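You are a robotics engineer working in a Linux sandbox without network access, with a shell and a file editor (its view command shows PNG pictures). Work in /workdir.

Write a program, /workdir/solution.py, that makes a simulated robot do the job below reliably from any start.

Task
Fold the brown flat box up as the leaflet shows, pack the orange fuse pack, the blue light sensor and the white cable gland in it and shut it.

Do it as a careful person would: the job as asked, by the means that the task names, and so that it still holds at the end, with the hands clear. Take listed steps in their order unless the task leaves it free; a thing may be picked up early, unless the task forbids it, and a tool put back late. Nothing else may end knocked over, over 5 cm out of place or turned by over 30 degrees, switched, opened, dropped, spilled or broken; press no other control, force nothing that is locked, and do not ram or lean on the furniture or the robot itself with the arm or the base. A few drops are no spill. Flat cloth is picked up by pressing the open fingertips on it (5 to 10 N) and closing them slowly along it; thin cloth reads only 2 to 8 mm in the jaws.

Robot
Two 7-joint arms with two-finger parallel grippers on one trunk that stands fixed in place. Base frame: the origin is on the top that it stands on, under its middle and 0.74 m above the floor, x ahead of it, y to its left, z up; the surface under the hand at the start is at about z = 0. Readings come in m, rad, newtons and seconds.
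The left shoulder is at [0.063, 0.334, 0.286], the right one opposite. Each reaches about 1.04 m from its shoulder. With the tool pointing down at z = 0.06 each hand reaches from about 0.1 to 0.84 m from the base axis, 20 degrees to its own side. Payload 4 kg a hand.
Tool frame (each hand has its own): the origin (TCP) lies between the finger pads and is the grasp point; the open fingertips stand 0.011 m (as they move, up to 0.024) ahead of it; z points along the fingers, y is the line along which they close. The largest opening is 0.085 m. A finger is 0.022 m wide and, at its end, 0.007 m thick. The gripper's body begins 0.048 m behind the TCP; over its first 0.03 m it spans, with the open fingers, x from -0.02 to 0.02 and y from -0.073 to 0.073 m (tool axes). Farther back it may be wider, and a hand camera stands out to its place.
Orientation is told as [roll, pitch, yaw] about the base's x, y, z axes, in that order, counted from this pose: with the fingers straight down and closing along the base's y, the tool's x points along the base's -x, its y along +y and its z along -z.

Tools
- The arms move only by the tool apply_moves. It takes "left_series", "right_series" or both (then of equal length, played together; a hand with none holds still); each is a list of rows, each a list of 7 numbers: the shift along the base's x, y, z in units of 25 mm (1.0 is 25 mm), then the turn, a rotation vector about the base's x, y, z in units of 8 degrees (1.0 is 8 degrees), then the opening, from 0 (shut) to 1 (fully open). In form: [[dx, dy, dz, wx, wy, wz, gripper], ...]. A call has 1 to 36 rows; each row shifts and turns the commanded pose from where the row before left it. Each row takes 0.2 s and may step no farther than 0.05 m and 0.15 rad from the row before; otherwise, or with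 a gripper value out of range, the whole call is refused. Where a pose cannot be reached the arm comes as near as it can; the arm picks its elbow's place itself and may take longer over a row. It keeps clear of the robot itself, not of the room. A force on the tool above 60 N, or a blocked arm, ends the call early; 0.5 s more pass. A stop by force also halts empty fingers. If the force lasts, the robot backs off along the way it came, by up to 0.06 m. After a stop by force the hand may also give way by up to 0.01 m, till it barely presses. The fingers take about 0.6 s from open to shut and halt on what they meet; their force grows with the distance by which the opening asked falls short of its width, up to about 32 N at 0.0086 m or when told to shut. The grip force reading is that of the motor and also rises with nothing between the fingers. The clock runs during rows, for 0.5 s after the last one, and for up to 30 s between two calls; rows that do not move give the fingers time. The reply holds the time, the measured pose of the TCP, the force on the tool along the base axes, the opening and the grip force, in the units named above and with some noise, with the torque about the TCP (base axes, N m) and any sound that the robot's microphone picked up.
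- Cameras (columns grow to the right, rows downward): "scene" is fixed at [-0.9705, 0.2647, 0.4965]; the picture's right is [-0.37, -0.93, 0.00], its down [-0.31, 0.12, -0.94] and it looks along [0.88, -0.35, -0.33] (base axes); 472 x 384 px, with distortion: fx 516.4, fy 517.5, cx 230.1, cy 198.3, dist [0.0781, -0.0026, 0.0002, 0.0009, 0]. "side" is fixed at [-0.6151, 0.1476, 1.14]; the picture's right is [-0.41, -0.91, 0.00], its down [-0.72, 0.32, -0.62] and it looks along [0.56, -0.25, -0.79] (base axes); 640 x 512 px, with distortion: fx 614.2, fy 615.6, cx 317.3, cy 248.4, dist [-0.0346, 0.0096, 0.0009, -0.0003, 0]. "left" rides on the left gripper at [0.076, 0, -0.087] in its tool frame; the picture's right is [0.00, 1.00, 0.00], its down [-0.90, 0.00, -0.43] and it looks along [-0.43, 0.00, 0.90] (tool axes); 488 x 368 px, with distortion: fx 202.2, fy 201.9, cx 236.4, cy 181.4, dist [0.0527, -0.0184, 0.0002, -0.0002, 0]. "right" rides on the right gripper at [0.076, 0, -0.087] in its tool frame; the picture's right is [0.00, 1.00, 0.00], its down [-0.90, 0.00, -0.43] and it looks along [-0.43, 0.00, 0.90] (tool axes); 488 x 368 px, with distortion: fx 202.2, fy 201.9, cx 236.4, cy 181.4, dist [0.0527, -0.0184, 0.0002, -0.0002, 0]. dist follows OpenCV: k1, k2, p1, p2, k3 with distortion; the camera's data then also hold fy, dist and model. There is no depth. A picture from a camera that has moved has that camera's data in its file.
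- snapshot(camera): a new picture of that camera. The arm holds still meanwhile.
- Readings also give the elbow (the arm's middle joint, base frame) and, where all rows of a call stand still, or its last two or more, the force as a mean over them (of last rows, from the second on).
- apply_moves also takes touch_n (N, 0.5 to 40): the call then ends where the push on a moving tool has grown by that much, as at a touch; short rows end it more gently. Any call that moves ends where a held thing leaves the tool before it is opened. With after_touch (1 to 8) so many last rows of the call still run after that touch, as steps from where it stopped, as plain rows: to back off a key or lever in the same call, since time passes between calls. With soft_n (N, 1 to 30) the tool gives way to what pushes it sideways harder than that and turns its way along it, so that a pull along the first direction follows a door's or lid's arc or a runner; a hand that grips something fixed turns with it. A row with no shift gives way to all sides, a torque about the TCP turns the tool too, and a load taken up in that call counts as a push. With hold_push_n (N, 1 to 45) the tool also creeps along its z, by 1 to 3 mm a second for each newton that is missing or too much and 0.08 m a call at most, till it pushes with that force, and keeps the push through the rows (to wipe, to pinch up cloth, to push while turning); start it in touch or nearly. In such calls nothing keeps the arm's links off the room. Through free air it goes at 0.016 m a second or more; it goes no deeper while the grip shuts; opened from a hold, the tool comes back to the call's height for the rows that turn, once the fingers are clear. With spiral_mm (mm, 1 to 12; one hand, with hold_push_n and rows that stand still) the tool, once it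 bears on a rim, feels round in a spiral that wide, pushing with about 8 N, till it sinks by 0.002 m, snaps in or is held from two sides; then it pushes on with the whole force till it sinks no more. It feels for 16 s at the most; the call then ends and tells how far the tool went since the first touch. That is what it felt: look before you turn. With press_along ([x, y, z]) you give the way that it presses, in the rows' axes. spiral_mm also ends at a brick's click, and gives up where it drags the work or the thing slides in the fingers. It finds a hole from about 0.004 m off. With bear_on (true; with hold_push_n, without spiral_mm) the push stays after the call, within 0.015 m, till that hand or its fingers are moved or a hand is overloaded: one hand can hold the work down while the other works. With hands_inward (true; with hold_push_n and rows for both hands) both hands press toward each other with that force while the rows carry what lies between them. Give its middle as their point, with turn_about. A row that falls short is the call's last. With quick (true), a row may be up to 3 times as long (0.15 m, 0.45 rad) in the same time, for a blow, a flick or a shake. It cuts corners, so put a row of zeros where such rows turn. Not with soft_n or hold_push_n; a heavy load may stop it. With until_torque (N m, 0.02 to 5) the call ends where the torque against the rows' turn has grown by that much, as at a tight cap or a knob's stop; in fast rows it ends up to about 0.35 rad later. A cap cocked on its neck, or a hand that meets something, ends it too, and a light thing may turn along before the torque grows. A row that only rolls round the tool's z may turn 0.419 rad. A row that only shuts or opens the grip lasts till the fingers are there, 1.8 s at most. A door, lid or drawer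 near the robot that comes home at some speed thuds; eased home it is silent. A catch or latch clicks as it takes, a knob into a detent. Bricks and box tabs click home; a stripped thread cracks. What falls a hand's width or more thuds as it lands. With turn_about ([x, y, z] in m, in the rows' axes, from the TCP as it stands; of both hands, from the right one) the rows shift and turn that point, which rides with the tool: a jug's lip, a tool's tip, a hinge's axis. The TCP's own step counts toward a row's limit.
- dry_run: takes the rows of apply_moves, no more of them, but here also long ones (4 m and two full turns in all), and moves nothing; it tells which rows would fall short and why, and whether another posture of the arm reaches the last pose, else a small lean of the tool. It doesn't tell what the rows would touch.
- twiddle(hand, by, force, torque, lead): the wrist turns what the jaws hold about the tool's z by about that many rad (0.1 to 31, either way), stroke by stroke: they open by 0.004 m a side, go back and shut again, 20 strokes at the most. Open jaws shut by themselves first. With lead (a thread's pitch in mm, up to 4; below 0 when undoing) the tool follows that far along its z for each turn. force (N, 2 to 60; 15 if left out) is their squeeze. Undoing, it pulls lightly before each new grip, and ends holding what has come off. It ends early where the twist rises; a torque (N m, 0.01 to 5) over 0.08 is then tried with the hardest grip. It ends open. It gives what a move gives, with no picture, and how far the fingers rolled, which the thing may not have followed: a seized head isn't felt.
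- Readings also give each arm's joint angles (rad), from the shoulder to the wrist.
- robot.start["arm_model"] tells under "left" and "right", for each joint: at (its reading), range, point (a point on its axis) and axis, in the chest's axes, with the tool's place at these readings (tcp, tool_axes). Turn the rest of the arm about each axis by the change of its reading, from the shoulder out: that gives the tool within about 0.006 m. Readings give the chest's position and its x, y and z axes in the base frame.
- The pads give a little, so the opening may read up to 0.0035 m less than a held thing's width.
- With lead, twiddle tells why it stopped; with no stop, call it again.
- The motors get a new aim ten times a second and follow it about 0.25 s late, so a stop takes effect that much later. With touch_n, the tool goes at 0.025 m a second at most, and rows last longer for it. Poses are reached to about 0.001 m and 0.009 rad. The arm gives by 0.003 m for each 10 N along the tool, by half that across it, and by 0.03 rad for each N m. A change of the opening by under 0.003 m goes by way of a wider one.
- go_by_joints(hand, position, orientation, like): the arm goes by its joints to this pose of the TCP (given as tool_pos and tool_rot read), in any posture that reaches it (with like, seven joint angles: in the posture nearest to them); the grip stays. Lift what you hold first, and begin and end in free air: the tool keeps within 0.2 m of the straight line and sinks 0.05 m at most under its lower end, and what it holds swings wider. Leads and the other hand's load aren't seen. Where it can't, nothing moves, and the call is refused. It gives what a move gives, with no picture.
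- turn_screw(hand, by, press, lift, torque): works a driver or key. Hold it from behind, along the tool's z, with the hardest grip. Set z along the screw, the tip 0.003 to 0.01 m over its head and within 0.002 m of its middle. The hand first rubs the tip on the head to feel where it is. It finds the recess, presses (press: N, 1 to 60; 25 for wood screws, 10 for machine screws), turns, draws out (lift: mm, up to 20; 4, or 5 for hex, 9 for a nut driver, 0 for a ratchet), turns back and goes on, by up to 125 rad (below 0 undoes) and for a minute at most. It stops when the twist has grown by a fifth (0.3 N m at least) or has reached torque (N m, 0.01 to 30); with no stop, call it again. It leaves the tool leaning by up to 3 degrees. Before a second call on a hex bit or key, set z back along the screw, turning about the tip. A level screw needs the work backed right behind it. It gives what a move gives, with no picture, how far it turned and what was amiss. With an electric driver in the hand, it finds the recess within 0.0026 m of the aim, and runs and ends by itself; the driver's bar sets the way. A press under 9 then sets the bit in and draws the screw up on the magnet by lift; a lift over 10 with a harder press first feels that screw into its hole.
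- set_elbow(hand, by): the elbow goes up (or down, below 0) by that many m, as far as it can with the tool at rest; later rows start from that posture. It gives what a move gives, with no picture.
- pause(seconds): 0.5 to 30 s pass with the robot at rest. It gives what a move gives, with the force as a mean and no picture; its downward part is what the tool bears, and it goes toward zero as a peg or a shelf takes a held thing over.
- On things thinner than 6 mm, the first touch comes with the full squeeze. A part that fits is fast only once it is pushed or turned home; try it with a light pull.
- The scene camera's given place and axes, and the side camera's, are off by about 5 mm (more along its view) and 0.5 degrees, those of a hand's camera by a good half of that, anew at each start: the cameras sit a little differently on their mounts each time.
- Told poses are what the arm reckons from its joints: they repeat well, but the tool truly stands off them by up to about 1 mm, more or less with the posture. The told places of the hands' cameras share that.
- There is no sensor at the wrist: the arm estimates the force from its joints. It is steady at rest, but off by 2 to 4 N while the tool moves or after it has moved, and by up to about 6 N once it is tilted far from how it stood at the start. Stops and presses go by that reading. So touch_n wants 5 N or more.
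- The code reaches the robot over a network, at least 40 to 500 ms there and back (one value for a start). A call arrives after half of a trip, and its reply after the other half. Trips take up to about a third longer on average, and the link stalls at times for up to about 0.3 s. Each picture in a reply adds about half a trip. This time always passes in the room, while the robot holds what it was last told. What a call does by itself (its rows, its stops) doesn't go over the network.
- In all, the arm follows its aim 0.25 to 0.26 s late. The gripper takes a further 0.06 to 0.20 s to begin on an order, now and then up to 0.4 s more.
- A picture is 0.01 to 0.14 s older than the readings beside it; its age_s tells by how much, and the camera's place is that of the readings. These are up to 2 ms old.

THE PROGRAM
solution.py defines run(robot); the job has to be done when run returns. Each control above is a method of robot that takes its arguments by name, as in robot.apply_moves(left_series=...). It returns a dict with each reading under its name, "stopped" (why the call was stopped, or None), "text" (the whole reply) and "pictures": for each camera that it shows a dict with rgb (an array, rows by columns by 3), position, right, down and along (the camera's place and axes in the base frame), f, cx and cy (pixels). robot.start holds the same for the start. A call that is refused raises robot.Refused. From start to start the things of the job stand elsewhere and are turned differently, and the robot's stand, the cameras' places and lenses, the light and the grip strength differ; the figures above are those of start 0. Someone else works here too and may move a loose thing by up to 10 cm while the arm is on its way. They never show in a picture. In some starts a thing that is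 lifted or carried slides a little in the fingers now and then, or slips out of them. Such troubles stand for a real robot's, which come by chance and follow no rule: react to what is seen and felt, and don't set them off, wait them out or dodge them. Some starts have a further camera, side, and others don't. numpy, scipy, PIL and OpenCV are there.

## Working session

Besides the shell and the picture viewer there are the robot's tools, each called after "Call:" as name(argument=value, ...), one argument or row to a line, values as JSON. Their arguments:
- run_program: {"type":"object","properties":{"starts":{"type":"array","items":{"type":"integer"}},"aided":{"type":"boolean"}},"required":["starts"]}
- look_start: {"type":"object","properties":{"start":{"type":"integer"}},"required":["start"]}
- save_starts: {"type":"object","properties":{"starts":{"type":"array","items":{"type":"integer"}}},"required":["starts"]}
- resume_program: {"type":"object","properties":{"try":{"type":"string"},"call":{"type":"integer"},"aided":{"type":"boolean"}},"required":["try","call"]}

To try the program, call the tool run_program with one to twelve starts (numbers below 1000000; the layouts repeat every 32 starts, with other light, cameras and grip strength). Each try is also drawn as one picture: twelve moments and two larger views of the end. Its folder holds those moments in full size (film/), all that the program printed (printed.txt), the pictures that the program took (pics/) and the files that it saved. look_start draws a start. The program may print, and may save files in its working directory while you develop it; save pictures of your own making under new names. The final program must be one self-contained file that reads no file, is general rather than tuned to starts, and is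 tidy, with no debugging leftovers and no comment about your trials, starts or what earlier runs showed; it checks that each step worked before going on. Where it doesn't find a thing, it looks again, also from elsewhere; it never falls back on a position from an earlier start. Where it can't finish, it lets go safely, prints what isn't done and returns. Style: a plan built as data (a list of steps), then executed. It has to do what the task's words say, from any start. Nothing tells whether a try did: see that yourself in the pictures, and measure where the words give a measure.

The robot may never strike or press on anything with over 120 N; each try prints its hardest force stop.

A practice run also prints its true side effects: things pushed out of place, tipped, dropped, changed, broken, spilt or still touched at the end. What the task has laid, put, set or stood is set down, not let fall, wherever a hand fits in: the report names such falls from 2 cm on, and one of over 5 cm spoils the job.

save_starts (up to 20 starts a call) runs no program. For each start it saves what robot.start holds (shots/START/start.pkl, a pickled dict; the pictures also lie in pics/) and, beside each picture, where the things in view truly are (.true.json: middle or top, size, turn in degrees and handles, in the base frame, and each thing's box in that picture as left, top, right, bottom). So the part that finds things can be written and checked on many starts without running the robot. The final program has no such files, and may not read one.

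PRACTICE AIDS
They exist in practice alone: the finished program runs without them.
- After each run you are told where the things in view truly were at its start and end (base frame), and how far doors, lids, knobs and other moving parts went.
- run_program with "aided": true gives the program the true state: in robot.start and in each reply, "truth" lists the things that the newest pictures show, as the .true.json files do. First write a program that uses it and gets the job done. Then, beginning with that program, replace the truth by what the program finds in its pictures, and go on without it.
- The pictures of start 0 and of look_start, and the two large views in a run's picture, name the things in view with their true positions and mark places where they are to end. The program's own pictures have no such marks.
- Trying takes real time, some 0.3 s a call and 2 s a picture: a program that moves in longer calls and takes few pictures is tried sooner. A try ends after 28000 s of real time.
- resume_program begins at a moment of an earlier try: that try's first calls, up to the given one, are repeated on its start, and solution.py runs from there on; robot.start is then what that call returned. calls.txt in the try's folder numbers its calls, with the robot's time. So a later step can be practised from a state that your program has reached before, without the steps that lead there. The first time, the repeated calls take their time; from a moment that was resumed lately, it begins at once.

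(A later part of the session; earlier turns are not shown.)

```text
truly, parts that move: brown flat box right side turns from 90 (shut) to 0 (open) degrees: 0 at the start, 0 to 149.4 on the way, 89.4 at the end; brown flat box right back ear turns from 90 (shut) to 0 (open) degrees: 0 at the start, -31.7 to 144.7 on the way, 89.5 at the end; brown flat box right front ear turns from 90 (shut) to 0 (open) degrees: -0 at the start, -31.3 to 150 on the way, 89.6 at the end; brown flat box left front ear turns from 90 (shut) to 0 (open) degrees: -0 at the start, -41.2 to 141.6 on the way, 89.6 at the end; brown flat box right lid wing turns from 90 (shut) to 0 (open) degrees: 0 at the start, 0 to 167 on the way, 98 at the end; brown flat box back wall turns from 90 (shut) to 0 (open) degrees: -0 at the start, -0.2 to 90.5 on the way, 88.2 at the end; brown flat box left side turns from 90 (shut) to 0 (open) degrees: 0 at the start, 0 to 152.1 on the way, 89.5 at the end; brown flat box inner wall turns from 90 (shut) to 0 (open) degrees: -0 at the start, -0 to 109.3 on the way, 89.8 at the end

start 21: the program ran to its end; ended at 1007 s after 506 calls; force stops 0; side effects: none; picture: runs/057_start21/film.png
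truly, at the start (base frame, m): brown flat box middle [0.184, -0.015, 0.002], turned -177.0 degrees; orange fuse pack middle [0.264, 0.251, 0.009], turned -97.0 degrees; brown flat box inside top [0.184, -0.017, 0.003], turned -177.0 degrees; blue light sensor middle [0.311, 0.338, 0.009], turned -70.0 degrees; white cable gland middle [0.159, 0.192, 0.01], turned 142.0 degrees; brown flat box left side middle [0.306, -0.008, 0.002], turned to 0.0 degrees (shut 90.0, open 0.0); brown flat box left front ear middle [0.299, 0.1, 0.002], turned to -0.0 degrees (shut 90.0, open 0.0); brown flat box left back ear middle [0.312, -0.114, 0.002], turned to 0.0 degrees (shut 90.0, open 0.0); brown flat box front wall middle [0.177, 0.092, 0.002], turned to -0.0 degrees (shut 90.0, open 0.0); brown flat box wall top middle [0.176, 0.121, 0.002], turned to -0.0 degrees (shut 90.0, open 0.0); brown flat box inner wall middle [0.174, 0.149, 0.002], turned to -0.0 degrees (shut 90.0, open 0.0); brown flat box back wall middle [0.19, -0.122, 0.002], turned to -0.0 degrees (shut 90.0, open 0.0); brown flat box left lid wing middle [0.308, -0.22, 0.002], turned to 0.0 degrees (shut 90.0, open 0.0)
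truly, at the end (base frame, m): brown flat box middle [0.271, -0.473, 0.002], turned 170.0 degrees; orange fuse pack middle [0.313, -0.478, 0.012], turned 170.0 degrees; brown flat box inside top [0.27, -0.475, 0.003], turned 170.0 degrees; blue light sensor middle [0.235, -0.463, 0.012], turned -10.0 degrees; white cable gland middle [0.264, -0.515, 0.013], turned 83.0 degrees; brown flat box wall top middle [0.284, -0.396, 0.053], turned to 84.7 degrees (shut 90.0, open 0.0); brown flat box front wall middle [0.284, -0.393, 0.027], turned to 89.5 degrees (shut 90.0, open 0.0); brown flat box lid middle [0.269, -0.48, 0.05], turned to 94.4 degrees (shut 90.0, open 0.0); brown flat box inner wall middle [0.283, -0.4, 0.028], turned to 94.5 degrees (shut 90.0, open 0.0); brown flat box lid flap middle [0.282, -0.404, 0.026], turned to 85.3 degrees (shut 90.0, open 0.0); brown flat box back wall middle [0.257, -0.555, 0.027], turned to 87.7 degrees (shut 90.0, open 0.0); brown flat box right front ear middle [0.217, -0.385, 0.027], turned to 89.6 degrees (shut 90.0, open 0.0); brown flat box left front ear middle [0.35, -0.407, 0.027], turned to 89.6 degrees (shut 90.0, open 0.0); brown flat box right back ear middle [0.19, -0.539, 0.027], turned to 89.5 degrees (shut 90.0, open 0.0); brown flat box left back ear middle [0.325, -0.562, 0.027], turned to 89.5 degrees (shut 90.0, open 0.0); brown flat box right lid wing middle [0.181, -0.463, 0.03], turned to 96.8 degrees (shut 90.0, open 0.0)
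truly, parts that move: brown flat box left side turns from 90 (shut) to 0 (open) degrees: 0 at the start, 0 to 149.1 on the way, 88.9 at the end; brown flat box left front ear turns from 90 (shut) to 0 (open) degrees: -0 at the start, -30 to 148.2 on the way, 89.6 at the end; brown flat box left back ear turns from 90 (shut) to 0 (open) degrees: 0 at the start, -30.4 to 148 on the way, 89.5 at the end; brown flat box front wall turns from 90 (shut) to 0 (open) degrees: -0 at the start, -0.1 to 91.2 on the way, 89.5 at the end; brown flat box wall top turns from 90 (shut) to 0 (open) degrees: -0 at the start, -0.1 to 98.8 on the way, 84.7 at the end; brown flat box inner wall turns from 90 (shut) to 0 (open) degrees: -0 at the start, -0 to 110.5 on the way, 94.5 at the end; brown flat box back wall turns from 90 (shut) to 0 (open) degrees: -0 at the start, -0.5 to 90.5 on the way, 87.7 at the end; brown flat box left lid wing turns from 90 (shut) to 0 (open) degrees: 0 at the start, -0.6 to 166.9 on the way, 97.4 at the end
crease the front wall: the hand finds nothing firm to press on
roll the inner wall in and lock its tabs: the inner wall jams
roll the inner wall in and lock its tabs: not yet as it should be
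roll the inner wall in and lock its tabs: the inner wall jams
roll the inner wall in and lock its tabs: not yet as it should be
roll the inner wall in and lock its tabs: not yet as it should be
roll the inner wall in and lock its tabs: the inner wall jams

start 31: the program ran to its end; ended at 953 s after 430 calls; force stops 0; side effects: none; picture: runs/057_start31/film.png
truly, at the start (base frame, m): brown flat box middle [0.274, -0.14, 0.002], turned 171.0 degrees; orange fuse pack middle [0.137, 0.072, 0.009], turned 93.0 degrees; brown flat box inside top [0.274, -0.142, 0.003], turned 171.0 degrees; blue light sensor middle [0.258, 0.113, 0.009], turned 137.0 degrees; white cable gland middle [0.068, 0.075, 0.01], turned 66.0 degrees; brown flat box left back ear middle [0.379, -0.264, 0.002], turned to 0.0 degrees (shut 90.0, open 0.0); brown flat box left side middle [0.395, -0.158, 0.002], turned to 0.0 degrees (shut 90.0, open 0.0); brown flat box left lid wing middle [0.353, -0.367, 0.002], turned to 0.0 degrees (shut 90.0, open 0.0); brown flat box left front ear middle [0.411, -0.052, 0.002], turned to -0.0 degrees (shut 90.0, open 0.0); brown flat box inner wall middle [0.299, 0.023, 0.002], turned to -0.0 degrees (shut 90.0, open 0.0); brown flat box wall top middle [0.295, -0.005, 0.002], turned to -0.0 degrees (shut 90.0, open 0.0); brown flat box back wall middle [0.258, -0.246, 0.002], turned to -0.0 degrees (shut 90.0, open 0.0); brown flat box front wall middle [0.29, -0.034, 0.002], turned to -0.0 degrees (shut 90.0, open 0.0); brown flat box lid middle [0.243, -0.347, 0.002], turned to 0.0 degrees (shut 90.0, open 0.0); brown flat box lid flap middle [0.228, -0.443, 0.002], turned to 0.0 degrees (shut 90.0, open 0.0); brown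 flat box right front ear middle [0.17, -0.015, 0.002], turned to -0.0 degrees (shut 90.0, open 0.0)
truly, at the end (base frame, m): brown flat box middle [0.275, 0.373, 0.002], turned -178.0 degrees; orange fuse pack middle [0.321, 0.379, 0.012], turned 3.0 degrees; brown flat box inside top [0.275, 0.372, 0.003], turned -178.0 degrees; blue light sensor middle [0.234, 0.379, 0.012], turned -179.0 degrees; white cable gland middle [0.275, 0.338, 0.013], turned 91.0 degrees; brown flat box wall top middle [0.272, 0.452, 0.053], turned to 89.5 degrees (shut 90.0, open 0.0); brown flat box front wall middle [0.271, 0.455, 0.027], turned to 89.4 degrees (shut 90.0, open 0.0); brown flat box inner wall middle [0.272, 0.448, 0.028], turned to 89.7 degrees (shut 90.0, open 0.0); brown flat box lid flap middle [0.272, 0.444, 0.029], turned to 86.4 degrees (shut 90.0, open 0.0); brown flat box lid middle [0.275, 0.366, 0.051], turned to 93.3 degrees (shut 90.0, open 0.0); brown flat box back wall middle [0.278, 0.291, 0.027], turned to 87.6 degrees (shut 90.0, open 0.0); brown flat box right front ear middle [0.204, 0.449, 0.027], turned to 89.6 degrees (shut 90.0, open 0.0); brown flat box left front ear middle [0.339, 0.455, 0.027], turned to 89.6 degrees (shut 90.0, open 0.0); brown flat box left back ear middle [0.346, 0.298, 0.027], turned to 89.4 degrees (shut 90.0, open 0.0); brown flat box right back ear middle [0.21, 0.292, 0.027], turned to 89.4 degrees (shut 90.0, open 0.0); brown flat box left lid wing middle [0.364, 0.373, 0.032], turned to 97.6 degrees (shut 90.0, open 0.0)
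truly, parts that move: brown flat box left back ear turns from 90 (shut) to 0 (open) degrees: 0 at the start, -35.9 to 156.3 on the way, 89.4 at the end; brown flat box left side turns from 90 (shut) to 0 (open) degrees: 0 at the start, 0 to 150.6 on the way, 89.1 at the end; brown flat box left lid wing turns from 90 (shut) to 0 (open) degrees: 0 at the start, 0 to 166.9 on the way, 97.6 at the end; brown flat box left front ear turns from 90 (shut) to 0 (open) degrees: -0 at the start, -35.5 to 146.2 on the way, 89.6 at the end; brown flat box inner wall turns from 90 (shut) to 0 (open) degrees: -0 at the start, -0 to 108.6 on the way, 89.7 at the end; brown flat box wall top turns from 90 (shut) to 0 (open) degrees: -0 at the start, -0 to 98.4 on the way, 89.5 at the end; brown flat box back wall turns from 90 (shut) to 0 (open) degrees: -0 at the start, -0.1 to 90.5 on the way, 87.6 at the end; brown flat box front wall turns from 90 (shut) to 0 (open) degrees: -0 at the start, -0.1 to 90.6 on the way, 89.4 at the end

start 16: the program ran to its end; ended at 23 s after 11 calls; force stops 0; side effects: kit leaflet is still touched; picture: runs/057_start16/film.png
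truly, at the start (base frame, m): brown flat box middle [0.358, -0.433, 0.002], turned 69.0 degrees; orange fuse pack middle [0.629, -0.543, 0.009], turned 68.0 degrees; brown flat box inside top [0.357, -0.432, 0.003], turned 69.0 degrees; blue light sensor middle [0.627, -0.412, 0.009], turned 5.0 degrees; white cable gland middle [0.465, -0.587, 0.01], turned -41.0 degrees; leaflet middle [0.494, -0.124, 0.133], turned -36.0 degrees; brown flat box front wall middle [0.459, -0.471, 0.002], turned to -0.0 degrees (shut 90.0, open 0.0); brown flat box left front ear middle [0.415, -0.585, 0.002], turned to -0.0 degrees (shut 90.0, open 0.0); brown flat box wall top middle [0.486, -0.481, 0.002], turned to 0.0 degrees (shut 90.0, open 0.0); brown flat box inner wall middle [0.512, -0.491, 0.002], turned to 0.0 degrees (shut 90.0, open 0.0); brown flat box left side middle [0.315, -0.547, 0.002], turned to 0.0 degrees (shut 90.0, open 0.0); brown flat box right front ear middle [0.502, -0.357, 0.002], turned to -0.0 degrees (shut 90.0, open 0.0); brown flat box right side middle [0.402, -0.318, 0.002], turned to 0.0 degrees (shut 90.0, open 0.0); brown flat box back wall middle [0.258, -0.394, 0.002], turned to -0.0 degrees (shut 90.0, open 0.0); brown flat box left back ear middle [0.215, -0.508, 0.002], turned to 0.0 degrees (shut 90.0, open 0.0); brown flat box right back ear middle [0.302, -0.28, 0.002], turned to 0.0 degrees (shut 90.0, open 0.0)
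truly, at the end (base frame, m): brown flat box middle [0.359, -0.434, 0.002], turned 69.0 degrees; orange fuse pack middle [0.636, -0.538, 0.009], turned 68.0 degrees; brown flat box inside top [0.358, -0.433, 0.003], turned 69.0 degrees; blue light sensor middle [0.627, -0.412, 0.009], turned 5.0 degrees; white cable gland middle [0.489, -0.596, 0.01], turned -22.0 degrees; leaflet middle [0.544, -0.44, 0.155], turned 132.0 degrees; brown flat box inner wall middle [0.513, -0.492, 0.002], turned to 0.0 degrees (shut 90.0, open 0.0); brown flat box right front ear middle [0.503, -0.358, 0.002], turned to 0.1 degrees (shut 90.0, open 0.0); brown flat box wall top middle [0.487, -0.482, 0.002], turned to -0.0 degrees (shut 90.0, open 0.0); brown flat box front wall middle [0.46, -0.472, 0.002], turned to -0.0 degrees (shut 90.0, open 0.0); brown flat box right side middle [0.402, -0.32, 0.002], turned to 0.0 degrees (shut 90.0, open 0.0); brown flat box left front ear middle [0.417, -0.586, 0.002], turned to 0.0 degrees (shut 90.0, open 0.0); brown flat box left side middle [0.316, -0.548, 0.002], turned to 0.0 degrees (shut 90.0, open 0.0); brown flat box back wall middle [0.259, -0.396, 0.002], turned to -0.0 degrees (shut 90.0, open 0.0); brown flat box left back ear middle [0.217, -0.511, 0.002], turned to 0.0 degrees (shut 90.0, open 0.0)
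truly, parts that move: brown flat box front wall turns from 90 (shut) to 0 (open) degrees: -0 at the start, -0 to 0.1 on the way, -0 at the end; brown flat box left front ear turns from 90 (shut) to 0 (open) degrees: -0 at the start, -0 to -0 on the way, 0 at the end; brown flat box wall top turns from 90 (shut) to 0 (open) degrees: 0 at the start, 0 to 0 on the way, -0 at the end; brown flat box inner wall turns from 90 (shut) to 0 (open) degrees: 0 at the start, 0 to 0 on the way, 0 at the end; brown flat box left side turns from 90 (shut) to 0 (open) degrees: 0 at the start, 0 to 0 on the way, 0 at the end; brown flat box right front ear turns from 90 (shut) to 0 (open) degrees: -0 at the start, -0 to 0.1 on the way, 0.1 at the end; brown flat box right side turns from 90 (shut) to 0 (open) degrees: 0 at the start, -0.1 to 0 on the way, 0 at the end; brown flat box back wall turns from 90 (shut) to 0 (open) degrees: -0 at the start, -0 to -0 on the way, -0 at the end
TROUBLE stopped (left hand): the held thing left the tool; the commanded pose is now the measured one

start 10: the program ran to its end; ended at 964 s after 425 calls; force stops 0; side effects: none; picture: runs/057_start10/film.png
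truly, at the start (base frame, m): brown flat box middle [0.282, -0.382, 0.002], turned 72.0 degrees; orange fuse pack middle [0.468, -0.585, 0.009], turned -48.0 degrees; brown flat box inside top [0.28, -0.381, 0.003], turned 72.0 degrees; blue light sensor middle [0.586, -0.44, 0.009], turned -65.0 degrees; white cable gland middle [0.503, -0.383, 0.01], turned -9.0 degrees; leaflet middle [0.362, -0.05, 0.133], turned -39.0 degrees; brown flat box wall top middle [0.411, -0.424, 0.002], turned to -0.0 degrees (shut 90.0, open 0.0); brown flat box inner wall middle [0.438, -0.433, 0.002], turned to -0.0 degrees (shut 90.0, open 0.0); brown flat box front wall middle [0.384, -0.415, 0.002], turned to 0.0 degrees (shut 90.0, open 0.0); brown flat box left front ear middle [0.346, -0.531, 0.002], turned to -0.0 degrees (shut 90.0, open 0.0); brown flat box left side middle [0.244, -0.498, 0.002], turned to 0.0 degrees (shut 90.0, open 0.0); brown flat box right front ear middle [0.422, -0.299, 0.002], turned to -0.0 degrees (shut 90.0, open 0.0); brown flat box right side middle [0.32, -0.266, 0.002], turned to 0.0 degrees (shut 90.0, open 0.0); brown flat box back wall middle [0.18, -0.348, 0.002], turned to 0.0 degrees (shut 90.0, open 0.0); brown flat box left back ear middle [0.142, -0.465, 0.002], turned to 0.0 degrees (shut 90.0, open 0.0); brown flat box right back ear middle [0.218, -0.233, 0.002], turned to 0.0 degrees (shut 90.0, open 0.0)
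truly, at the end (base frame, m): brown flat box middle [0.382, -0.376, 0.002], turned 41.0 degrees; orange fuse pack middle [0.358, -0.404, 0.012], turned -139.0 degrees; brown flat box inside top [0.381, -0.375, 0.003], turned 41.0 degrees; blue light sensor middle [0.414, -0.354, 0.012], turned -138.0 degrees; white cable gland middle [0.357, -0.347, 0.013], turned -48.0 degrees; brown flat box wall top middle [0.434, -0.436, 0.053], turned to 86.9 degrees (shut 90.0, open 0.0); brown flat box front wall middle [0.436, -0.438, 0.027], turned to 89.4 degrees (shut 90.0, open 0.0); brown flat box inner wall middle [0.431, -0.433, 0.028], turned to 92.3 degrees (shut 90.0, open 0.0); brown flat box lid middle [0.378, -0.371, 0.05], turned to 94.2 degrees (shut 90.0, open 0.0); brown flat box lid flap middle [0.428, -0.43, 0.026], turned to 85.6 degrees (shut 90.0, open 0.0); brown flat box back wall middle [0.329, -0.314, 0.027], turned to 87.9 degrees (shut 90.0, open 0.0); brown flat box right front ear middle [0.485, -0.392, 0.027], turned to 89.6 degrees (shut 90.0, open 0.0); brown flat box left front ear middle [0.383, -0.48, 0.027], turned to 89.6 degrees (shut 90.0, open 0.0); brown flat box right back ear middle [0.383, -0.273, 0.027], turned to 89.5 degrees (shut 90.0, open 0.0); brown flat box left back ear middle [0.28, -0.362, 0.027], turned to 89.5 degrees (shut 90.0, open 0.0); brown flat box right lid wing middle [0.447, -0.315, 0.03], turned to 97.5 degrees (shut 90.0, open 0.0)
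truly, parts that move: brown flat box wall top turns from 90 (shut) to 0 (open) degrees: -0 at the start, -0 to 97.8 on the way, 86.9 at the end; brown flat box inner wall turns from 90 (shut) to 0 (open) degrees: -0 at the start, -0 to 108.8 on the way, 92.3 at the end; brown flat box front wall turns from 90 (shut) to 0 (open) degrees: 0 at the start, 0 to 90.6 on the way, 89.4 at the end; brown flat box left front ear turns from 90 (shut) to 0 (open) degrees: -0 at the start, -40.7 to 146.2 on the way, 89.6 at the end; brown flat box left side turns from 90 (shut) to 0 (open) degrees: 0 at the start, 0 to 152 on the way, 89.7 at the end; brown flat box right front ear turns from 90 (shut) to 0 (open) degrees: -0 at the start, -27.9 to 148.2 on the way, 89.6 at the end; brown flat box right side turns from 90 (shut) to 0 (open) degrees: 0 at the start, -0.1 to 148.4 on the way, 89.1 at the end; brown flat box back wall turns from 90 (shut) to 0 (open) degrees: 0 at the start, -0.1 to 90.5 on the way, 87.9 at the end
moving the blue light sensor: the fingers are empty

start 8: the program ran to its end; ended at 1097 s after 525 calls; force stops 0; side effects: none; picture: runs/057_start8/film.png
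truly, at the start (base frame, m): brown flat box middle [0.162, -0.143, 0.002], turned -178.0 degrees; orange fuse pack middle [0.08, 0.179, 0.009], turned -92.0 degrees; brown flat box inside top [0.162, -0.145, 0.003], turned -178.0 degrees; blue light sensor middle [0.202, 0.117, 0.009], turned 72.0 degrees; brown flat box left back ear middle [0.287, -0.246, 0.002], turned to 0.0 degrees (shut 90.0, open 0.0); brown flat box left side middle [0.284, -0.14, 0.002], turned to -0.0 degrees (shut 90.0, open 0.0); brown flat box left lid wing middle [0.279, -0.352, 0.002], turned to 0.0 degrees (shut 90.0, open 0.0); brown flat box left front ear middle [0.281, -0.032, 0.002], turned to -0.0 degrees (shut 90.0, open 0.0); brown flat box inner wall middle [0.157, 0.022, 0.002], turned to -0.0 degrees (shut 90.0, open 0.0); brown flat box wall top middle [0.158, -0.007, 0.002], turned to -0.0 degrees (shut 90.0, open 0.0); brown flat box back wall middle [0.165, -0.25, 0.002], turned to -0.0 degrees (shut 90.0, open 0.0); brown flat box front wall middle [0.159, -0.036, 0.002], turned to -0.0 degrees (shut 90.0, open 0.0)
truly, at the end (base frame, m): brown flat box middle [0.165, 0.155, 0.002], turned -160.0 degrees; orange fuse pack middle [-0.317, 0.208, 0.009], turned -92.0 degrees; brown flat box inside top [0.166, 0.153, 0.003], turned -160.0 degrees; blue light sensor middle [-0.233, 0.157, 0.009], turned 73.0 degrees; white cable gland middle [-0.117, 0.152, 0.01], turned 71.0 degrees; brown flat box left side middle [0.257, 0.188, 0.027], turned to 89.0 degrees (shut 90.0, open 0.0); brown flat box left back ear middle [0.257, 0.103, 0.028], turned to 86.4 degrees (shut 90.0, open 0.0); brown flat box left front ear middle [0.202, 0.251, 0.028], turned to 89.6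 degrees (shut 90.0, open 0.0); brown flat box wall top middle [0.139, 0.228, 0.053], turned to 87.4 degrees (shut 90.0, open 0.0); brown flat box inner wall middle [0.14, 0.225, 0.028], turned to 91.8 degrees (shut 90.0, open 0.0); brown flat box front wall middle [0.137, 0.231, 0.027], turned to 89.4 degrees (shut 90.0, open 0.0); brown flat box left lid wing middle [0.311, 0.017, 0.092], turned to 97.5 degrees (shut 90.0, open 0.0); brown flat box back wall middle [0.201, 0.058, 0.016], turned to 35.0 degrees (shut 90.0, open 0.0); brown flat box right back ear middle [0.129, 0.056, 0.027], turned to 86.0 degrees (shut 90.0, open 0.0); brown flat box right front ear middle [0.075, 0.205, 0.027], turned to 89.6 degrees (shut 90.0, open 0.0); brown flat box lid middle [0.229, -0.021, 0.074], turned to -1.1 degrees (shut 90.0, open 0.0)
truly, parts that move: brown flat box left back ear turns from 90 (shut) to 0 (open) degrees: 0 at the start, -57.3 to 149.7 on the way, 86.4 at the end; brown flat box left side turns from 90 (shut) to 0 (open) degrees: -0 at the start, -0 to 156.4 on the way, 89 at the end; brown flat box left lid wing turns from 90 (shut) to 0 (open) degrees: 0 at the start, 0 to 166.7 on the way, 97.5 at the end; brown flat box left front ear turns from 90 (shut) to 0 (open) degrees: -0 at the start, -57 to 154 on the way, 89.6 at the end; brown flat box inner wall turns from 90 (shut) to 0 (open) degrees: -0 at the start, -0 to 107.9 on the way, 91.8 at the end; brown flat box wall top turns from 90 (shut) to 0 (open) degrees: -0 at the start, -0 to 98.4 on the way, 87.4 at the end; brown flat box back wall turns from 90 (shut) to 0 (open) degrees: -0 at the start, -0.2 to 90.5 on the way, 35 at the end; brown flat box front wall turns from 90 (shut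) to 0 (open) degrees: -0 at the start, -0.1 to 90.6 on the way, 89.4 at the end
moving the orange fuse pack: stopped in row 10 (right hand): the held thing left the tool; the commanded pose is now the measured one
moving the blue light sensor: stopped in row 11 (right hand): the held thing left the tool; the commanded pose is now the measured one
fold the sides up: stopped in row 21 (right hand): the arm was blocked; the commanded pose is now the measured one
fold the sides up: not yet as it should be
moving the orange fuse pack: the fingers are empty
pack the orange fuse pack: no hand can take the orange fuse pack to its place
pack the orange fuse pack: not yet as it should be
pack the orange fuse pack: no hand can take the orange fuse pack to its place
pack the orange fuse pack: not yet as it should be
pack the orange fuse pack: no hand can take the orange fuse pack to its place
pack the orange fuse pack: not yet as it should be
pack the orange fuse pack: no hand can take the orange fuse pack to its place
pack the orange fuse pack: not yet as it should be
pack the orange fuse pack: no hand can take the orange fuse pack to its place
pack the orange fuse pack: not yet as it should be
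GAVE UP at pack the orange fuse pack
```

```bash
cd /workdir && cat runs/057_start16/log.txt | cut -c1-260; cat runs/057_start16/calls.txt | cut -c1-260
```

```text
  leaflet err [-8.   2.5  0.2] bench err [3.6 2.1 0.2]
  bring ease 1.00 box [560. -59.  68.] [('l', 82, 0.28, 'z', [-0.0, -0.34, -0.94], 'x', [-0.0, -0.9, 0.3])]
   #1 t3 apply  l[415.2  52.1 254. ] w15 F[-3. -1.  4.] r[-55.4 -85.5 271.3] w0 F[-0.  0. -1.] X=358 Y=-433 yaw=69
   #2 t9 go_by  l[111.2  86.7 299.3] w3 F[ 0. -3.  0.]
   #3 t9 snaps left
  bring ease 0.93 box [560. -59.  68.] [('l', 34, 0.33, 'z', [0.17, -0.3, -0.94], 'x', [-0.5, 0.8, -0.3])]
   #4 t11 go_by  r[-42.3 -77.8 365.4] w0 F[ 1.  0. -2.]
   #5 go_by_joints REFUSED it found no way there; nothing moved {'hand': '', 'position': [0.253, -0.313, 0.374], 'like': [1.111, 0.698, -0.579, 0.763, 0.519, 1.439, 2.687], 'orientation': [-0.0, -0.349, -1.047]} {'left': [1.098, 0.663, -0.017, 0.922, -0.15, 1.
  BRING FAILED
  bring ease 0.93 box [560. -59.  68.] [('l', 34, 0.36, 'z', [0.17, -0.3, -0.94], 'x', [-0.5, 0.8, -0.3])]
   #6 t16 go_by  l[  74.9 -202.   269.8] w4 F[ 0. -3.  2.]
   #7 go_by_joints REFUSED it found no way there; nothing moved {'hand': '', 'position': [0.574, -0.416, 0.461], 'like': [0.942, 0.841, -0.381, 0.835, -1.734, -0.531, -0.123], 'orientation': [1.261, -0.461, -2.155]} {'left': [0.773, 0.983, -0.183, 0.906, -0.84
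  BRING FAILED
  bring ease 0.93 box [560. -59.  68.] [('l', 34, 0.4, 'z', [0.17, -0.3, -0.94], 'x', [-0.5, 0.8, -0.3])]
   #8 t19 go_by  l[ 125.8 -270.1  243.1] w6 F[ 0. -4.  3.]
   #9 t22 go_by  l[  82.6 -273.5  286.4] w6 F[ 1. -4.  3.]
   #10 go_by_joints REFUSED it found no way there; nothing moved {'hand': '', 'position': [0.365, -0.489, 0.173], 'like': [1.21, 1.153, 0.513, 0.995, 1.303, -0.87, 0.062], 'orientation': [-1.085, 0.142, -0.072]} {'left': [0.979, 1.059, 0.138, 0.949, 0.239, -0.
   #11 t23 go_by  l[  83.2 -274.1  288.9] w0 F[ 1. -4.  4.] !! stopped (left hand): the held thing left the tool; the commanded pose is now the measured one
>> TROUBLE stopped (left hand): the held thing left the tool; the commanded pose is now the measured one
== end 0 call 11 t23 wall 48
1 2.8 s apply_moves
2 9.2 s go_by_joints
3 9.4 s snapshot
4 11.4 s go_by_joints
5 16.1 s go_by_joints
6 19.2 s go_by_joints
7 21.7 s go_by_joints
8 22.9 s go_by_joints
```

View /workdir/runs/057_start16/film.png

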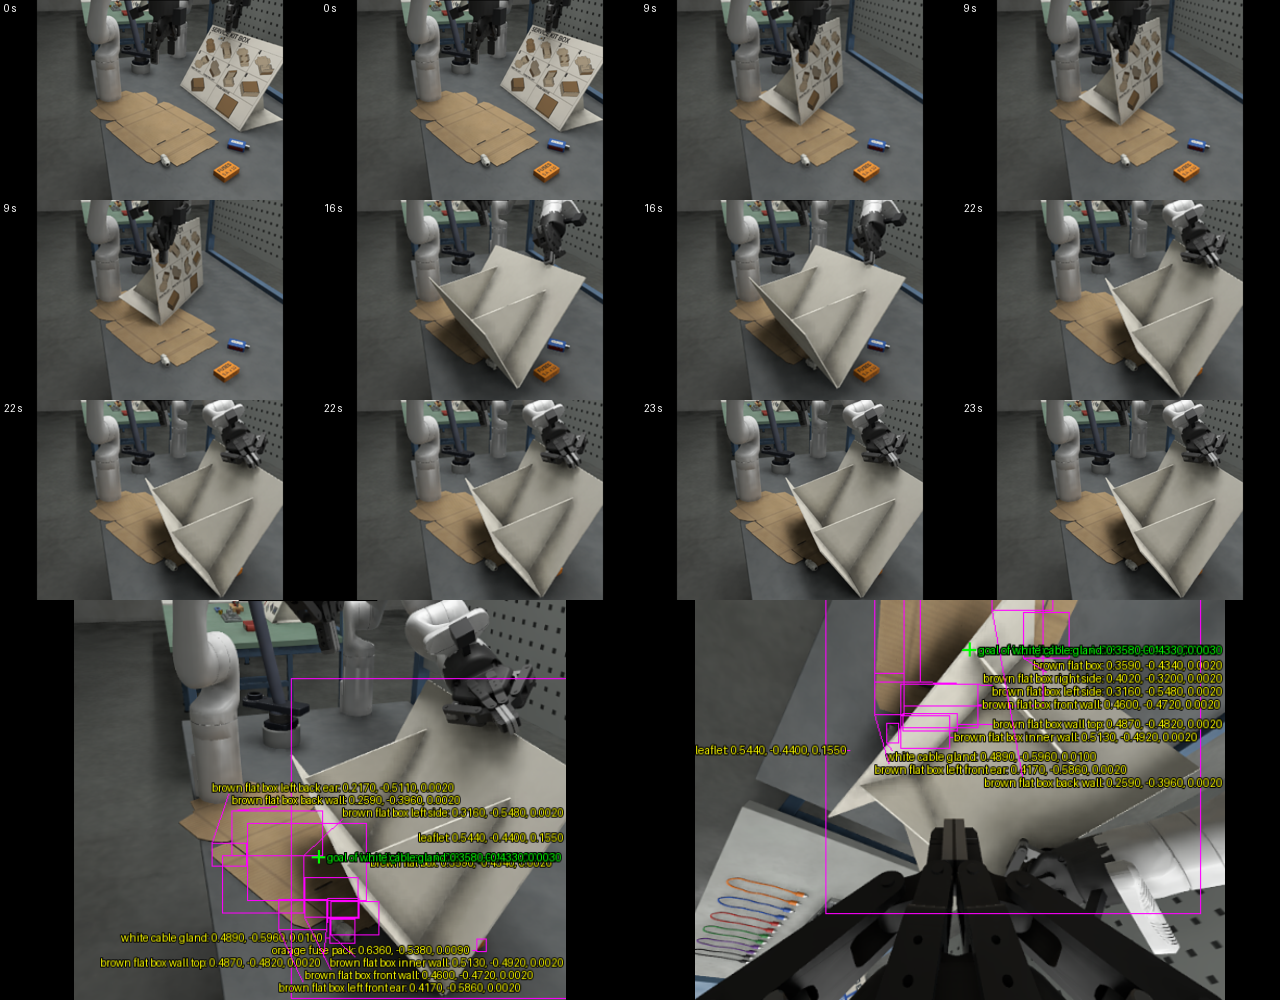

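```bash
cd /workdir && cat seg; for s in 1 7 3 10; do echo "--- $s"; ./seg 057_start$s 5 60 170 | tail -n +8; done
```

```text
#!/bin/bash
# seg RUN STEP [maxlines]: log of one step
awk -v k="== $2 " 'index($0,"== ")==1{p=(index($0,k)==1)} p' /workdir/runs/$1/log.txt | grep -v snaps | sed 's/apply //; s/  */ /g; s/\. / /g; s/\.\]/]/g' | cut -c1-${4:-230} | head -${3:-60}
--- 1
 #173 t371 l[21 33.1 23 ] w0 F[-1 0 -0]
 #174 t373 l[20.9 32.6 9.4] w0 F[-1 -1 2] rbe=83
 #175 t374 l[21 32 9.3] w0 F[ 2 5 12]
 #176 t375 l[20.5 32.6 8.9] w0 F[ 4 10 27] rbe=80 X=315
 #177 t376 l[20.5 32.6 9 ] w0 F[-0 2 27]
 #178 t377 (lF[-0 2 27]) r[ -0.8 -204.1 69.9] w0 F[-2 1 -0]
 #179 t381 (lF[-0 2 27]) r[ -0.9 -204.1 6.7] w0 F[-1 -1 -1]
 #180 t382 (lF[ 0 3 28]) r[ -1.4 -198.6 1.5] w0 F[ -1 -15 -0]
 #181 t383 (lF[ 2 5 28]) r[ 1.4 -198.7 2.5] w0 F[ -1 -17 -1] X=313
 #182 t384 (lF[ 1 6 28]) r[ 1.4 -199.6 3 ] w0 F[ -3 -18 -1]
 #183 t385 (lF[ 2 7 29]) r[ 1 -198.6 3.6] w0 F[ -4 -20 0]
 #184 t388 (lF[ 2 8 29]) r[ 0.7 -182.9 37.1] w0 F[ -4 -12 8] wt=15 iw=34 Y=-460
 #185 t391 pause (lF[ 2 8 29]) (rF[ -4 -11 8])
 #186 t393 (lF[ 2 7 30]) r[ 3 -209.3 29.9] w0 F[-3 -0 -1] wt=3 iw=16
 #187 t395 (lF[ 2 7 29]) r[ 3.1 -195.7 2.6] w0 F[-2 -4 1]
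 #188 t402 (lF[ 1 7 29]) r[ 2 -81.8 95 ] w0 F[-2 -0 -0] fw=81 wt=11 iw=27 lfe=88 rfe=88
 #189 t404 (lF[ 1 7 29]) r[ 2.2 -68.1 92.9] w0 F[-2 -1 0] fw=90 iw=25 lfe=90 rfe=90
 #190 t406 pause (lF[ 1 7 29])
 #191 t414 (lF[ 1 6 29]) r[ 2.6 -72.3 59.4] w0 F[-1 -2 10] wt=48 iw=34 ls=85 lfe=99 rfe=97
 #192 t415 (lF[ 1 6 29]) r[ 2.6 -73.8 56 ] w0 F[-2 1 19] fw=88 wt=67 iw=26 lfe=93 rfe=94
 #193 t418 pause (lF[ 1 6 29]) (rF[-2 1 18]) wt=69 iw=25
 #194 t421 (lF[ 0 6 28]) r[ 1.9 -52.7 50.6] w0 F[-2 0 10] wt=80 iw=29 ls=88 rs=88 rfe=92
 #195 t421 (lF[ 1 6 29]) r[ 1.8 -52 47.6] w0 F[-3 -0 7] wt=88
 #196 t422 (lF[ 0 5 29]) r[ 1.7 -50.5 42.5] w0 F[-1 0 5] fw=89 wt=97 iw=31 ls=90 rs=90
 #197 t424 (lF[ 0 5 29]) r[ 0.7 -47.8 32.8] w0 F[-0 4 7] iw=44 lfe=91
 #198 t424 (lF[ 0 5 29]) r[ 1.5 -46.6 27.9] w0 F[-2 4 4] iw=48 rfe=90
 #199 t425 (lF[ 0 5 29]) r[ 1.4 -44.3 24.2] w0 F[0 2 3]
 #200 t426 (lF[ 0 5 29]) r[ 1.6 -42.7 19.7] w0 F[-1 2 2] iw=51
 #201 t427 (lF[ 0 5 29]) r[ 1.7 -40.9 14.5] w0 F[-1 1 2] iw=52
>> crease the front wall: the hand finds nothing firm to press on
 #202 t431 l[ 24.8 58.1 124.7] w0 F[-1 0 -1] fw=51 wt=56 iw=26 ls=86 lfe=86 rs=85 rfe=87 rbe=69 X=326 Y=-475
 #203 t434 r[ 0.7 -23.2 126.6] w0 F[-1 1 -2]
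 hinges {'fw': (52, 51.2), 'wt': (79, 56.0)} lead 2093
 hinges {'fw': (50, 51.2), 'wt': (81, 56.0)} lead 2050
 fit True n234 sh0.93 d0.6 moved [ 11.9 -13.4 0.2] err [-1.4 1 -0.1]
 check True
--- 7
 #168 t441 l[22 33.7 23.6] w0 F[-1 -1 -0]
 #169 t443 l[21.3 33.8 9.5] w0 F[-1 0 3] rbe=82
 #170 t444 l[21.6 33.2 8.9] w0 F[ 1 3 12]
 #171 t446 l[21.4 34 8.8] w0 F[ 3 8 26] rbe=80 Y=-466
 #172 t447 l[21.4 33.9 8.9] w0 F[-2 2 26]
 #173 t449 (lF[-2 1 25]) r[ 0.3 -204.3 69.8] w0 F[0 0 1]
 #174 t452 (lF[-2 1 26]) r[ -0.2 -203.8 6.7] w0 F[-0 -2 1]
 #175 t455 (lF[-0 3 28]) r[ -0.3 -199.3 2.6] w0 F[ -0 -15 2]
 #176 t456 (lF[ 1 5 28]) r[ -0.9 -199.6 2.6] w0 F[ -1 -17 2] X=335 Y=-464
 #177 t457 (lF[ 2 6 29]) r[ -0.7 -199.2 3.7] w0 F[ -0 -20 2]
 #178 t462 (lF[ 2 8 28]) r[ -0.9 -184.4 36.6] w0 F[ -2 -12 7] wt=16 iw=32
 #179 t464 pause (lF[ 2 8 28]) (rF[-1 -7 3]) iw=38
 #180 t467 (lF[ 2 8 29]) r[ 0.7 -209.4 30 ] w0 F[2 0 0] wt=4 iw=18
 #181 t469 (lF[ 3 7 29]) r[ 1.2 -195.3 2.8] w0 F[ 1 -5 2]
 #182 t477 (lF[ 2 6 28]) r[ 1.6 -83.4 94.7] w0 F[-1 -2 1] fw=78 wt=12 iw=30
 #183 t479 (lF[ 1 7 28]) r[ 1.6 -68.4 93 ] w0 F[ 0 -1 1] fw=90 wt=10 iw=27 lfe=90
 #184 t482 pause (lF[ 1 6 28])
 #185 t490 (lF[ 0 5 28]) r[ 1.2 -73.1 59.6] w0 F[-0 -1 10] wt=46 iw=37 lfe=91 rfe=92
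 #186 t491 (lF[ 0 5 28]) r[ 1 -74 56] w0 F[-1 1 20] fw=88 wt=68 iw=26 lfe=90 rfe=90
 #187 t494 pause (lF[-1 5 28]) (rF[-1 1 20]) wt=70 iw=24
 #188 t497 (lF[-0 5 28]) r[ 1.2 -51.7 50 ] w0 F[-1 -1 7] wt=80 iw=30
 #189 t499 (lF[-1 5 28]) r[ 0.7 -50.5 42.5] w0 F[0 0 6] wt=96 rs=90
 #190 t500 (lF[-1 5 28]) r[ 1 -48.6 34.3] w0 F[-1 3 8] iw=43
 #191 t501 (lF[-1 5 28]) r[ 1.2 -45 29 ] w0 F[-1 3 6] iw=46
 #192 t503 (lF[-1 5 28]) r[ 1.1 -43.7 20.5] w0 F[-1 3 6] iw=52
 #193 t504 (lF[-2 5 28]) r[ 0.8 -42.1 16.7] w0 F[1 2 5]
 #194 t506 (lF[-2 5 28]) r[ 1 -40.2 11.7] w0 F[-0 3 3] iw=55
 #195 t507 (lF[-2 5 28]) r[ 0.8 -38 6.4] w0 F[1 3 1]
>> crease the front wall: the hand finds nothing firm to press on
 #196 t511 l[ 26.6 55.2 124.6] w0 F[-1 -0 1] fw=51 wt=56 iw=28 lfe=87 rs=87 rbe=68 X=347 Y=-475
 #197 t514 r[ 0.3 -23.7 125.7] w0 F[ 0 0 -0]
 hinges {'fw': (50, 51.3), 'wt': (83, 56.4)} lead 3795
 hinges {'fw': (47, 51.3), 'wt': (86, 56.4)} lead 4184
 fit True n231 sh0.90 d0.6 moved [ 9.9 -10 0.3] err [-1.2 2 0.1]
 check True
--- 3
 #152 t364 l[15 39.2 21.7] w0 F[ 1 -1 0]
 #153 t366 l[15.2 39.4 7.8] w0 F[2 0 3]
 #154 t367 l[15.1 38.9 7.7] w0 F[ 6 2 18]
 #155 t368 l[15 38.9 7.6] w0 F[ 7 3 25]
 #156 t370 l[15 38.9 7.7] w0 F[ 4 0 29]
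 #157 t371 (lF[ 3 0 29]) r[ -0.7 -205.4 71.8] w0 F[2 1 1]
 #158 t374 (lF[ 4 0 29]) r[ 0.4 -205.8 7.8] w0 F[-0 0 1]
 #159 t376 (lF[ 5 2 28]) r[ -0.5 -198.9 3 ] w0 F[ 0 -12 0]
 #160 t377 (lF[ 7 5 27]) r[ 2.2 -199.1 3.9] w0 F[ -1 -16 0] X=366
 #161 t378 (lF[ 6 6 28]) r[ 2 -199.3 4.5] w0 F[ -1 -18 0] X=364
 #162 t382 (lF[ 6 7 28]) r[ 2 -185.9 37.6] w0 F[ -2 -13 5] wt=26 iw=16
 #163 t385 pause (lF[ 5 6 28]) (rF[ -2 -12 5])
 #164 t387 (lF[ 4 6 28]) r[ 4.8 -211.7 31.6] w0 F[-0 -0 0] wt=10 iw=3
 #165 t389 (lF[ 5 5 28]) r[ 5.4 -197.5 3.4] w0 F[-1 -4 -0] Y=-328
 #166 t397 (lF[ 4 6 28]) r[ 6.3 -86.2 96.1] w0 F[ 1 -1 1] fw=80 wt=21 iw=11 ls=85 lfe=88
 #167 t398 (lF[ 3 5 28]) r[ 5.9 -72.1 94.2] w0 F[ 1 -2 0] fw=90 wt=20 lfe=91 rfe=90
 #168 t401 pause (lF[ 4 5 28])
 #169 t409 (lF[ 4 6 29]) r[ 5.5 -78.6 62.5] w0 F[ 1 -1 12] wt=52 lfe=94 rfe=94
 #170 t410 (lF[ 4 6 28]) r[ 5.6 -76.9 55.7] w0 F[-1 1 17] wt=80 ls=88
 #171 t412 pause (lF[ 5 6 29]) (rF[-0 1 16]) wt=83 iw=9
 #172 t416 (lF[ 5 6 28]) r[ 5.3 -57.1 52.4] w0 F[-1 1 10] fw=88 wt=92 iw=10 ls=89 lfe=89 rs=89 rfe=89
 #173 t416 (lF[ 5 6 28]) r[ 5.3 -57.1 50.4] w0 F[ 0 1 13] wt=98 iw=12
 #174 t417 (lF[ 5 6 28]) r[ 5.3 -57.2 50 ] w0 F[-0 1 16] iw=14
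 #175 t423 pause (lF[ 4 5 27]) (rF[-0 1 16])
 #176 t427 (lF[ 5 6 27]) r[ 5.6 -148.2 118.1] w0 F[ 0 -1 -1] fw=51 wt=57 iw=4 lfe=86 rs=87 rfe=88
 #177 t428 l[16.6 36.7 11.8] w0 F[-0 1 -1] X=366 Y=-326
 #178 t430 l[ 16.7 37.2 123 ] w0 F[ 1 1 -1]
 hinges {'fw': (50, 50.7), 'wt': (61, 56.9)} lead 2200
 hinges {'fw': (50, 50.7), 'wt': (61, 56.9)} lead 2200
 fit True n172 sh0.96 d0.6 moved [-3.1 -1.3 0 ] err [-1.3 2.1 -1 ]
 check True
--- 10
 #147 t354 l[ 19.2 33.1 119.6] w0 F[1 1 0] r[ -0.8 -207.5 117.8] w0 F[ 1 -3 2]
 #148 t356 l[19.7 33.2 74.3] w0 F[ 1 1 -0]
 #149 t359 l[19.8 33 18 ] w0 F[0 0 0]
 #150 t360 l[19.8 33 3.7] w0 F[ 0 -0 2]
 #151 t362 l[19.8 32.8 2.7] w0 F[ 5 3 14]
 #152 t363 l[20.3 33.5 2.2] w0 F[ 9 6 29] Y=-378
 #153 t364 l[20.2 33.4 2.2] w0 F[ 2 1 26]
 #154 t365 l[20.1 33.4 2.2] w0 F[ 5 3 32]
 #155 t366 l[20.1 33.5 2.3] w0 F[-1 -0 27]
 #156 t368 (lF[-1 0 27]) r[ 2 -205.1 73.1] w0 F[ 1 -1 2]
 #157 t371 (lF[-1 0 28]) r[ 2 -205 9] w0 F[ 0 -1 2]
 #158 t373 (lF[ 0 2 28]) r[ 0.7 -199 3.6] w0 F[ 1 -14 0] X=283
 #159 t374 (lF[ 1 4 30]) r[ 3.5 -199.2 3.7] w0 F[ 2 -16 1] X=281 yaw=70
 #160 t375 (lF[ 2 4 30]) r[ 3.3 -199 4.4] w0 F[ 1 -18 1]
 #161 t379 (lF[ 1 5 30]) r[ 2.5 -186.3 36.9] w0 F[ -1 -13 5] wt=21 iw=22 X=279 Y=-376
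 #162 t382 pause (lF[ 1 5 30]) (rF[ -1 -12 5])
 #163 t384 (lF[ 1 5 30]) r[ 6 -212.5 33.7] w0 F[ 1 1 -0] wt=8 iw=8
 #164 t386 (lF[ 1 5 30]) r[ 5.4 -197.9 4.9] w0 F[ 2 -6 1]
 #165 t394 (lF[ 1 5 30]) r[ 3.2 -86.7 97.6] w0 F[ 0 -4 2] fw=79 wt=17 iw=17 lfe=88 rfe=88
 #166 t395 (lF[ 1 5 30]) r[ 2.7 -72.3 95.4] w0 F[ 2 -3 2] fw=89
 #167 t398 pause (lF[ 1 5 30])
 #168 t406 (lF[ 1 5 30]) r[ 2 -75.6 62.1] w0 F[ 1 -1 12] wt=51 iw=20 ls=86 lfe=92 rfe=93
 #169 t407 (lF[ 1 5 30]) r[ 2 -75.6 55.7] w0 F[ 0 -0 18] wt=78 iw=15 lfe=90
 #170 t410 pause (lF[ 1 5 30]) (rF[-0 -0 17]) fw=87 wt=81 ls=88
 #171 t413 (lF[ 1 5 29]) r[ 2.3 -55.9 53.1] w0 F[ 1 -1 10] wt=86 rs=89 rfe=90
 #172 t414 (lF[ 1 5 29]) r[ 2.5 -56.1 50 ] w0 F[-0 -1 13] wt=97 ls=90
 #173 t415 (lF[ 1 5 29]) r[ 2.4 -56.1 49.1] w0 F[-1 -1 17] iw=20
 #174 t421 pause (lF[ 1 5 29]) (rF[-1 -1 16]) rs=90
 #175 t424 (lF[ 1 5 29]) r[ 5.3 -147.5 119.6] w0 F[-1 -0 -0] fw=51 wt=57 iw=9 ls=88 lfe=86 rs=87 rfe=86
 #176 t426 l[20.4 30.6 7.9] w0 F[1 1 0] X=281
 #177 t428 l[ 21.2 30.3 119.4] w0 F[ 0 2 -0]
 hinges {'fw': (47, 50.4), 'wt': (76, 56.7)} lead 1882
 hinges {'fw': (54, 50.4), 'wt': (122, 56.7)} lead 1062
 fit True n186 sh0.77 d1.0 moved [ 6.5 -3.4 -1.1] err [ 8.4 -4.8 0.2]
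 check True
```

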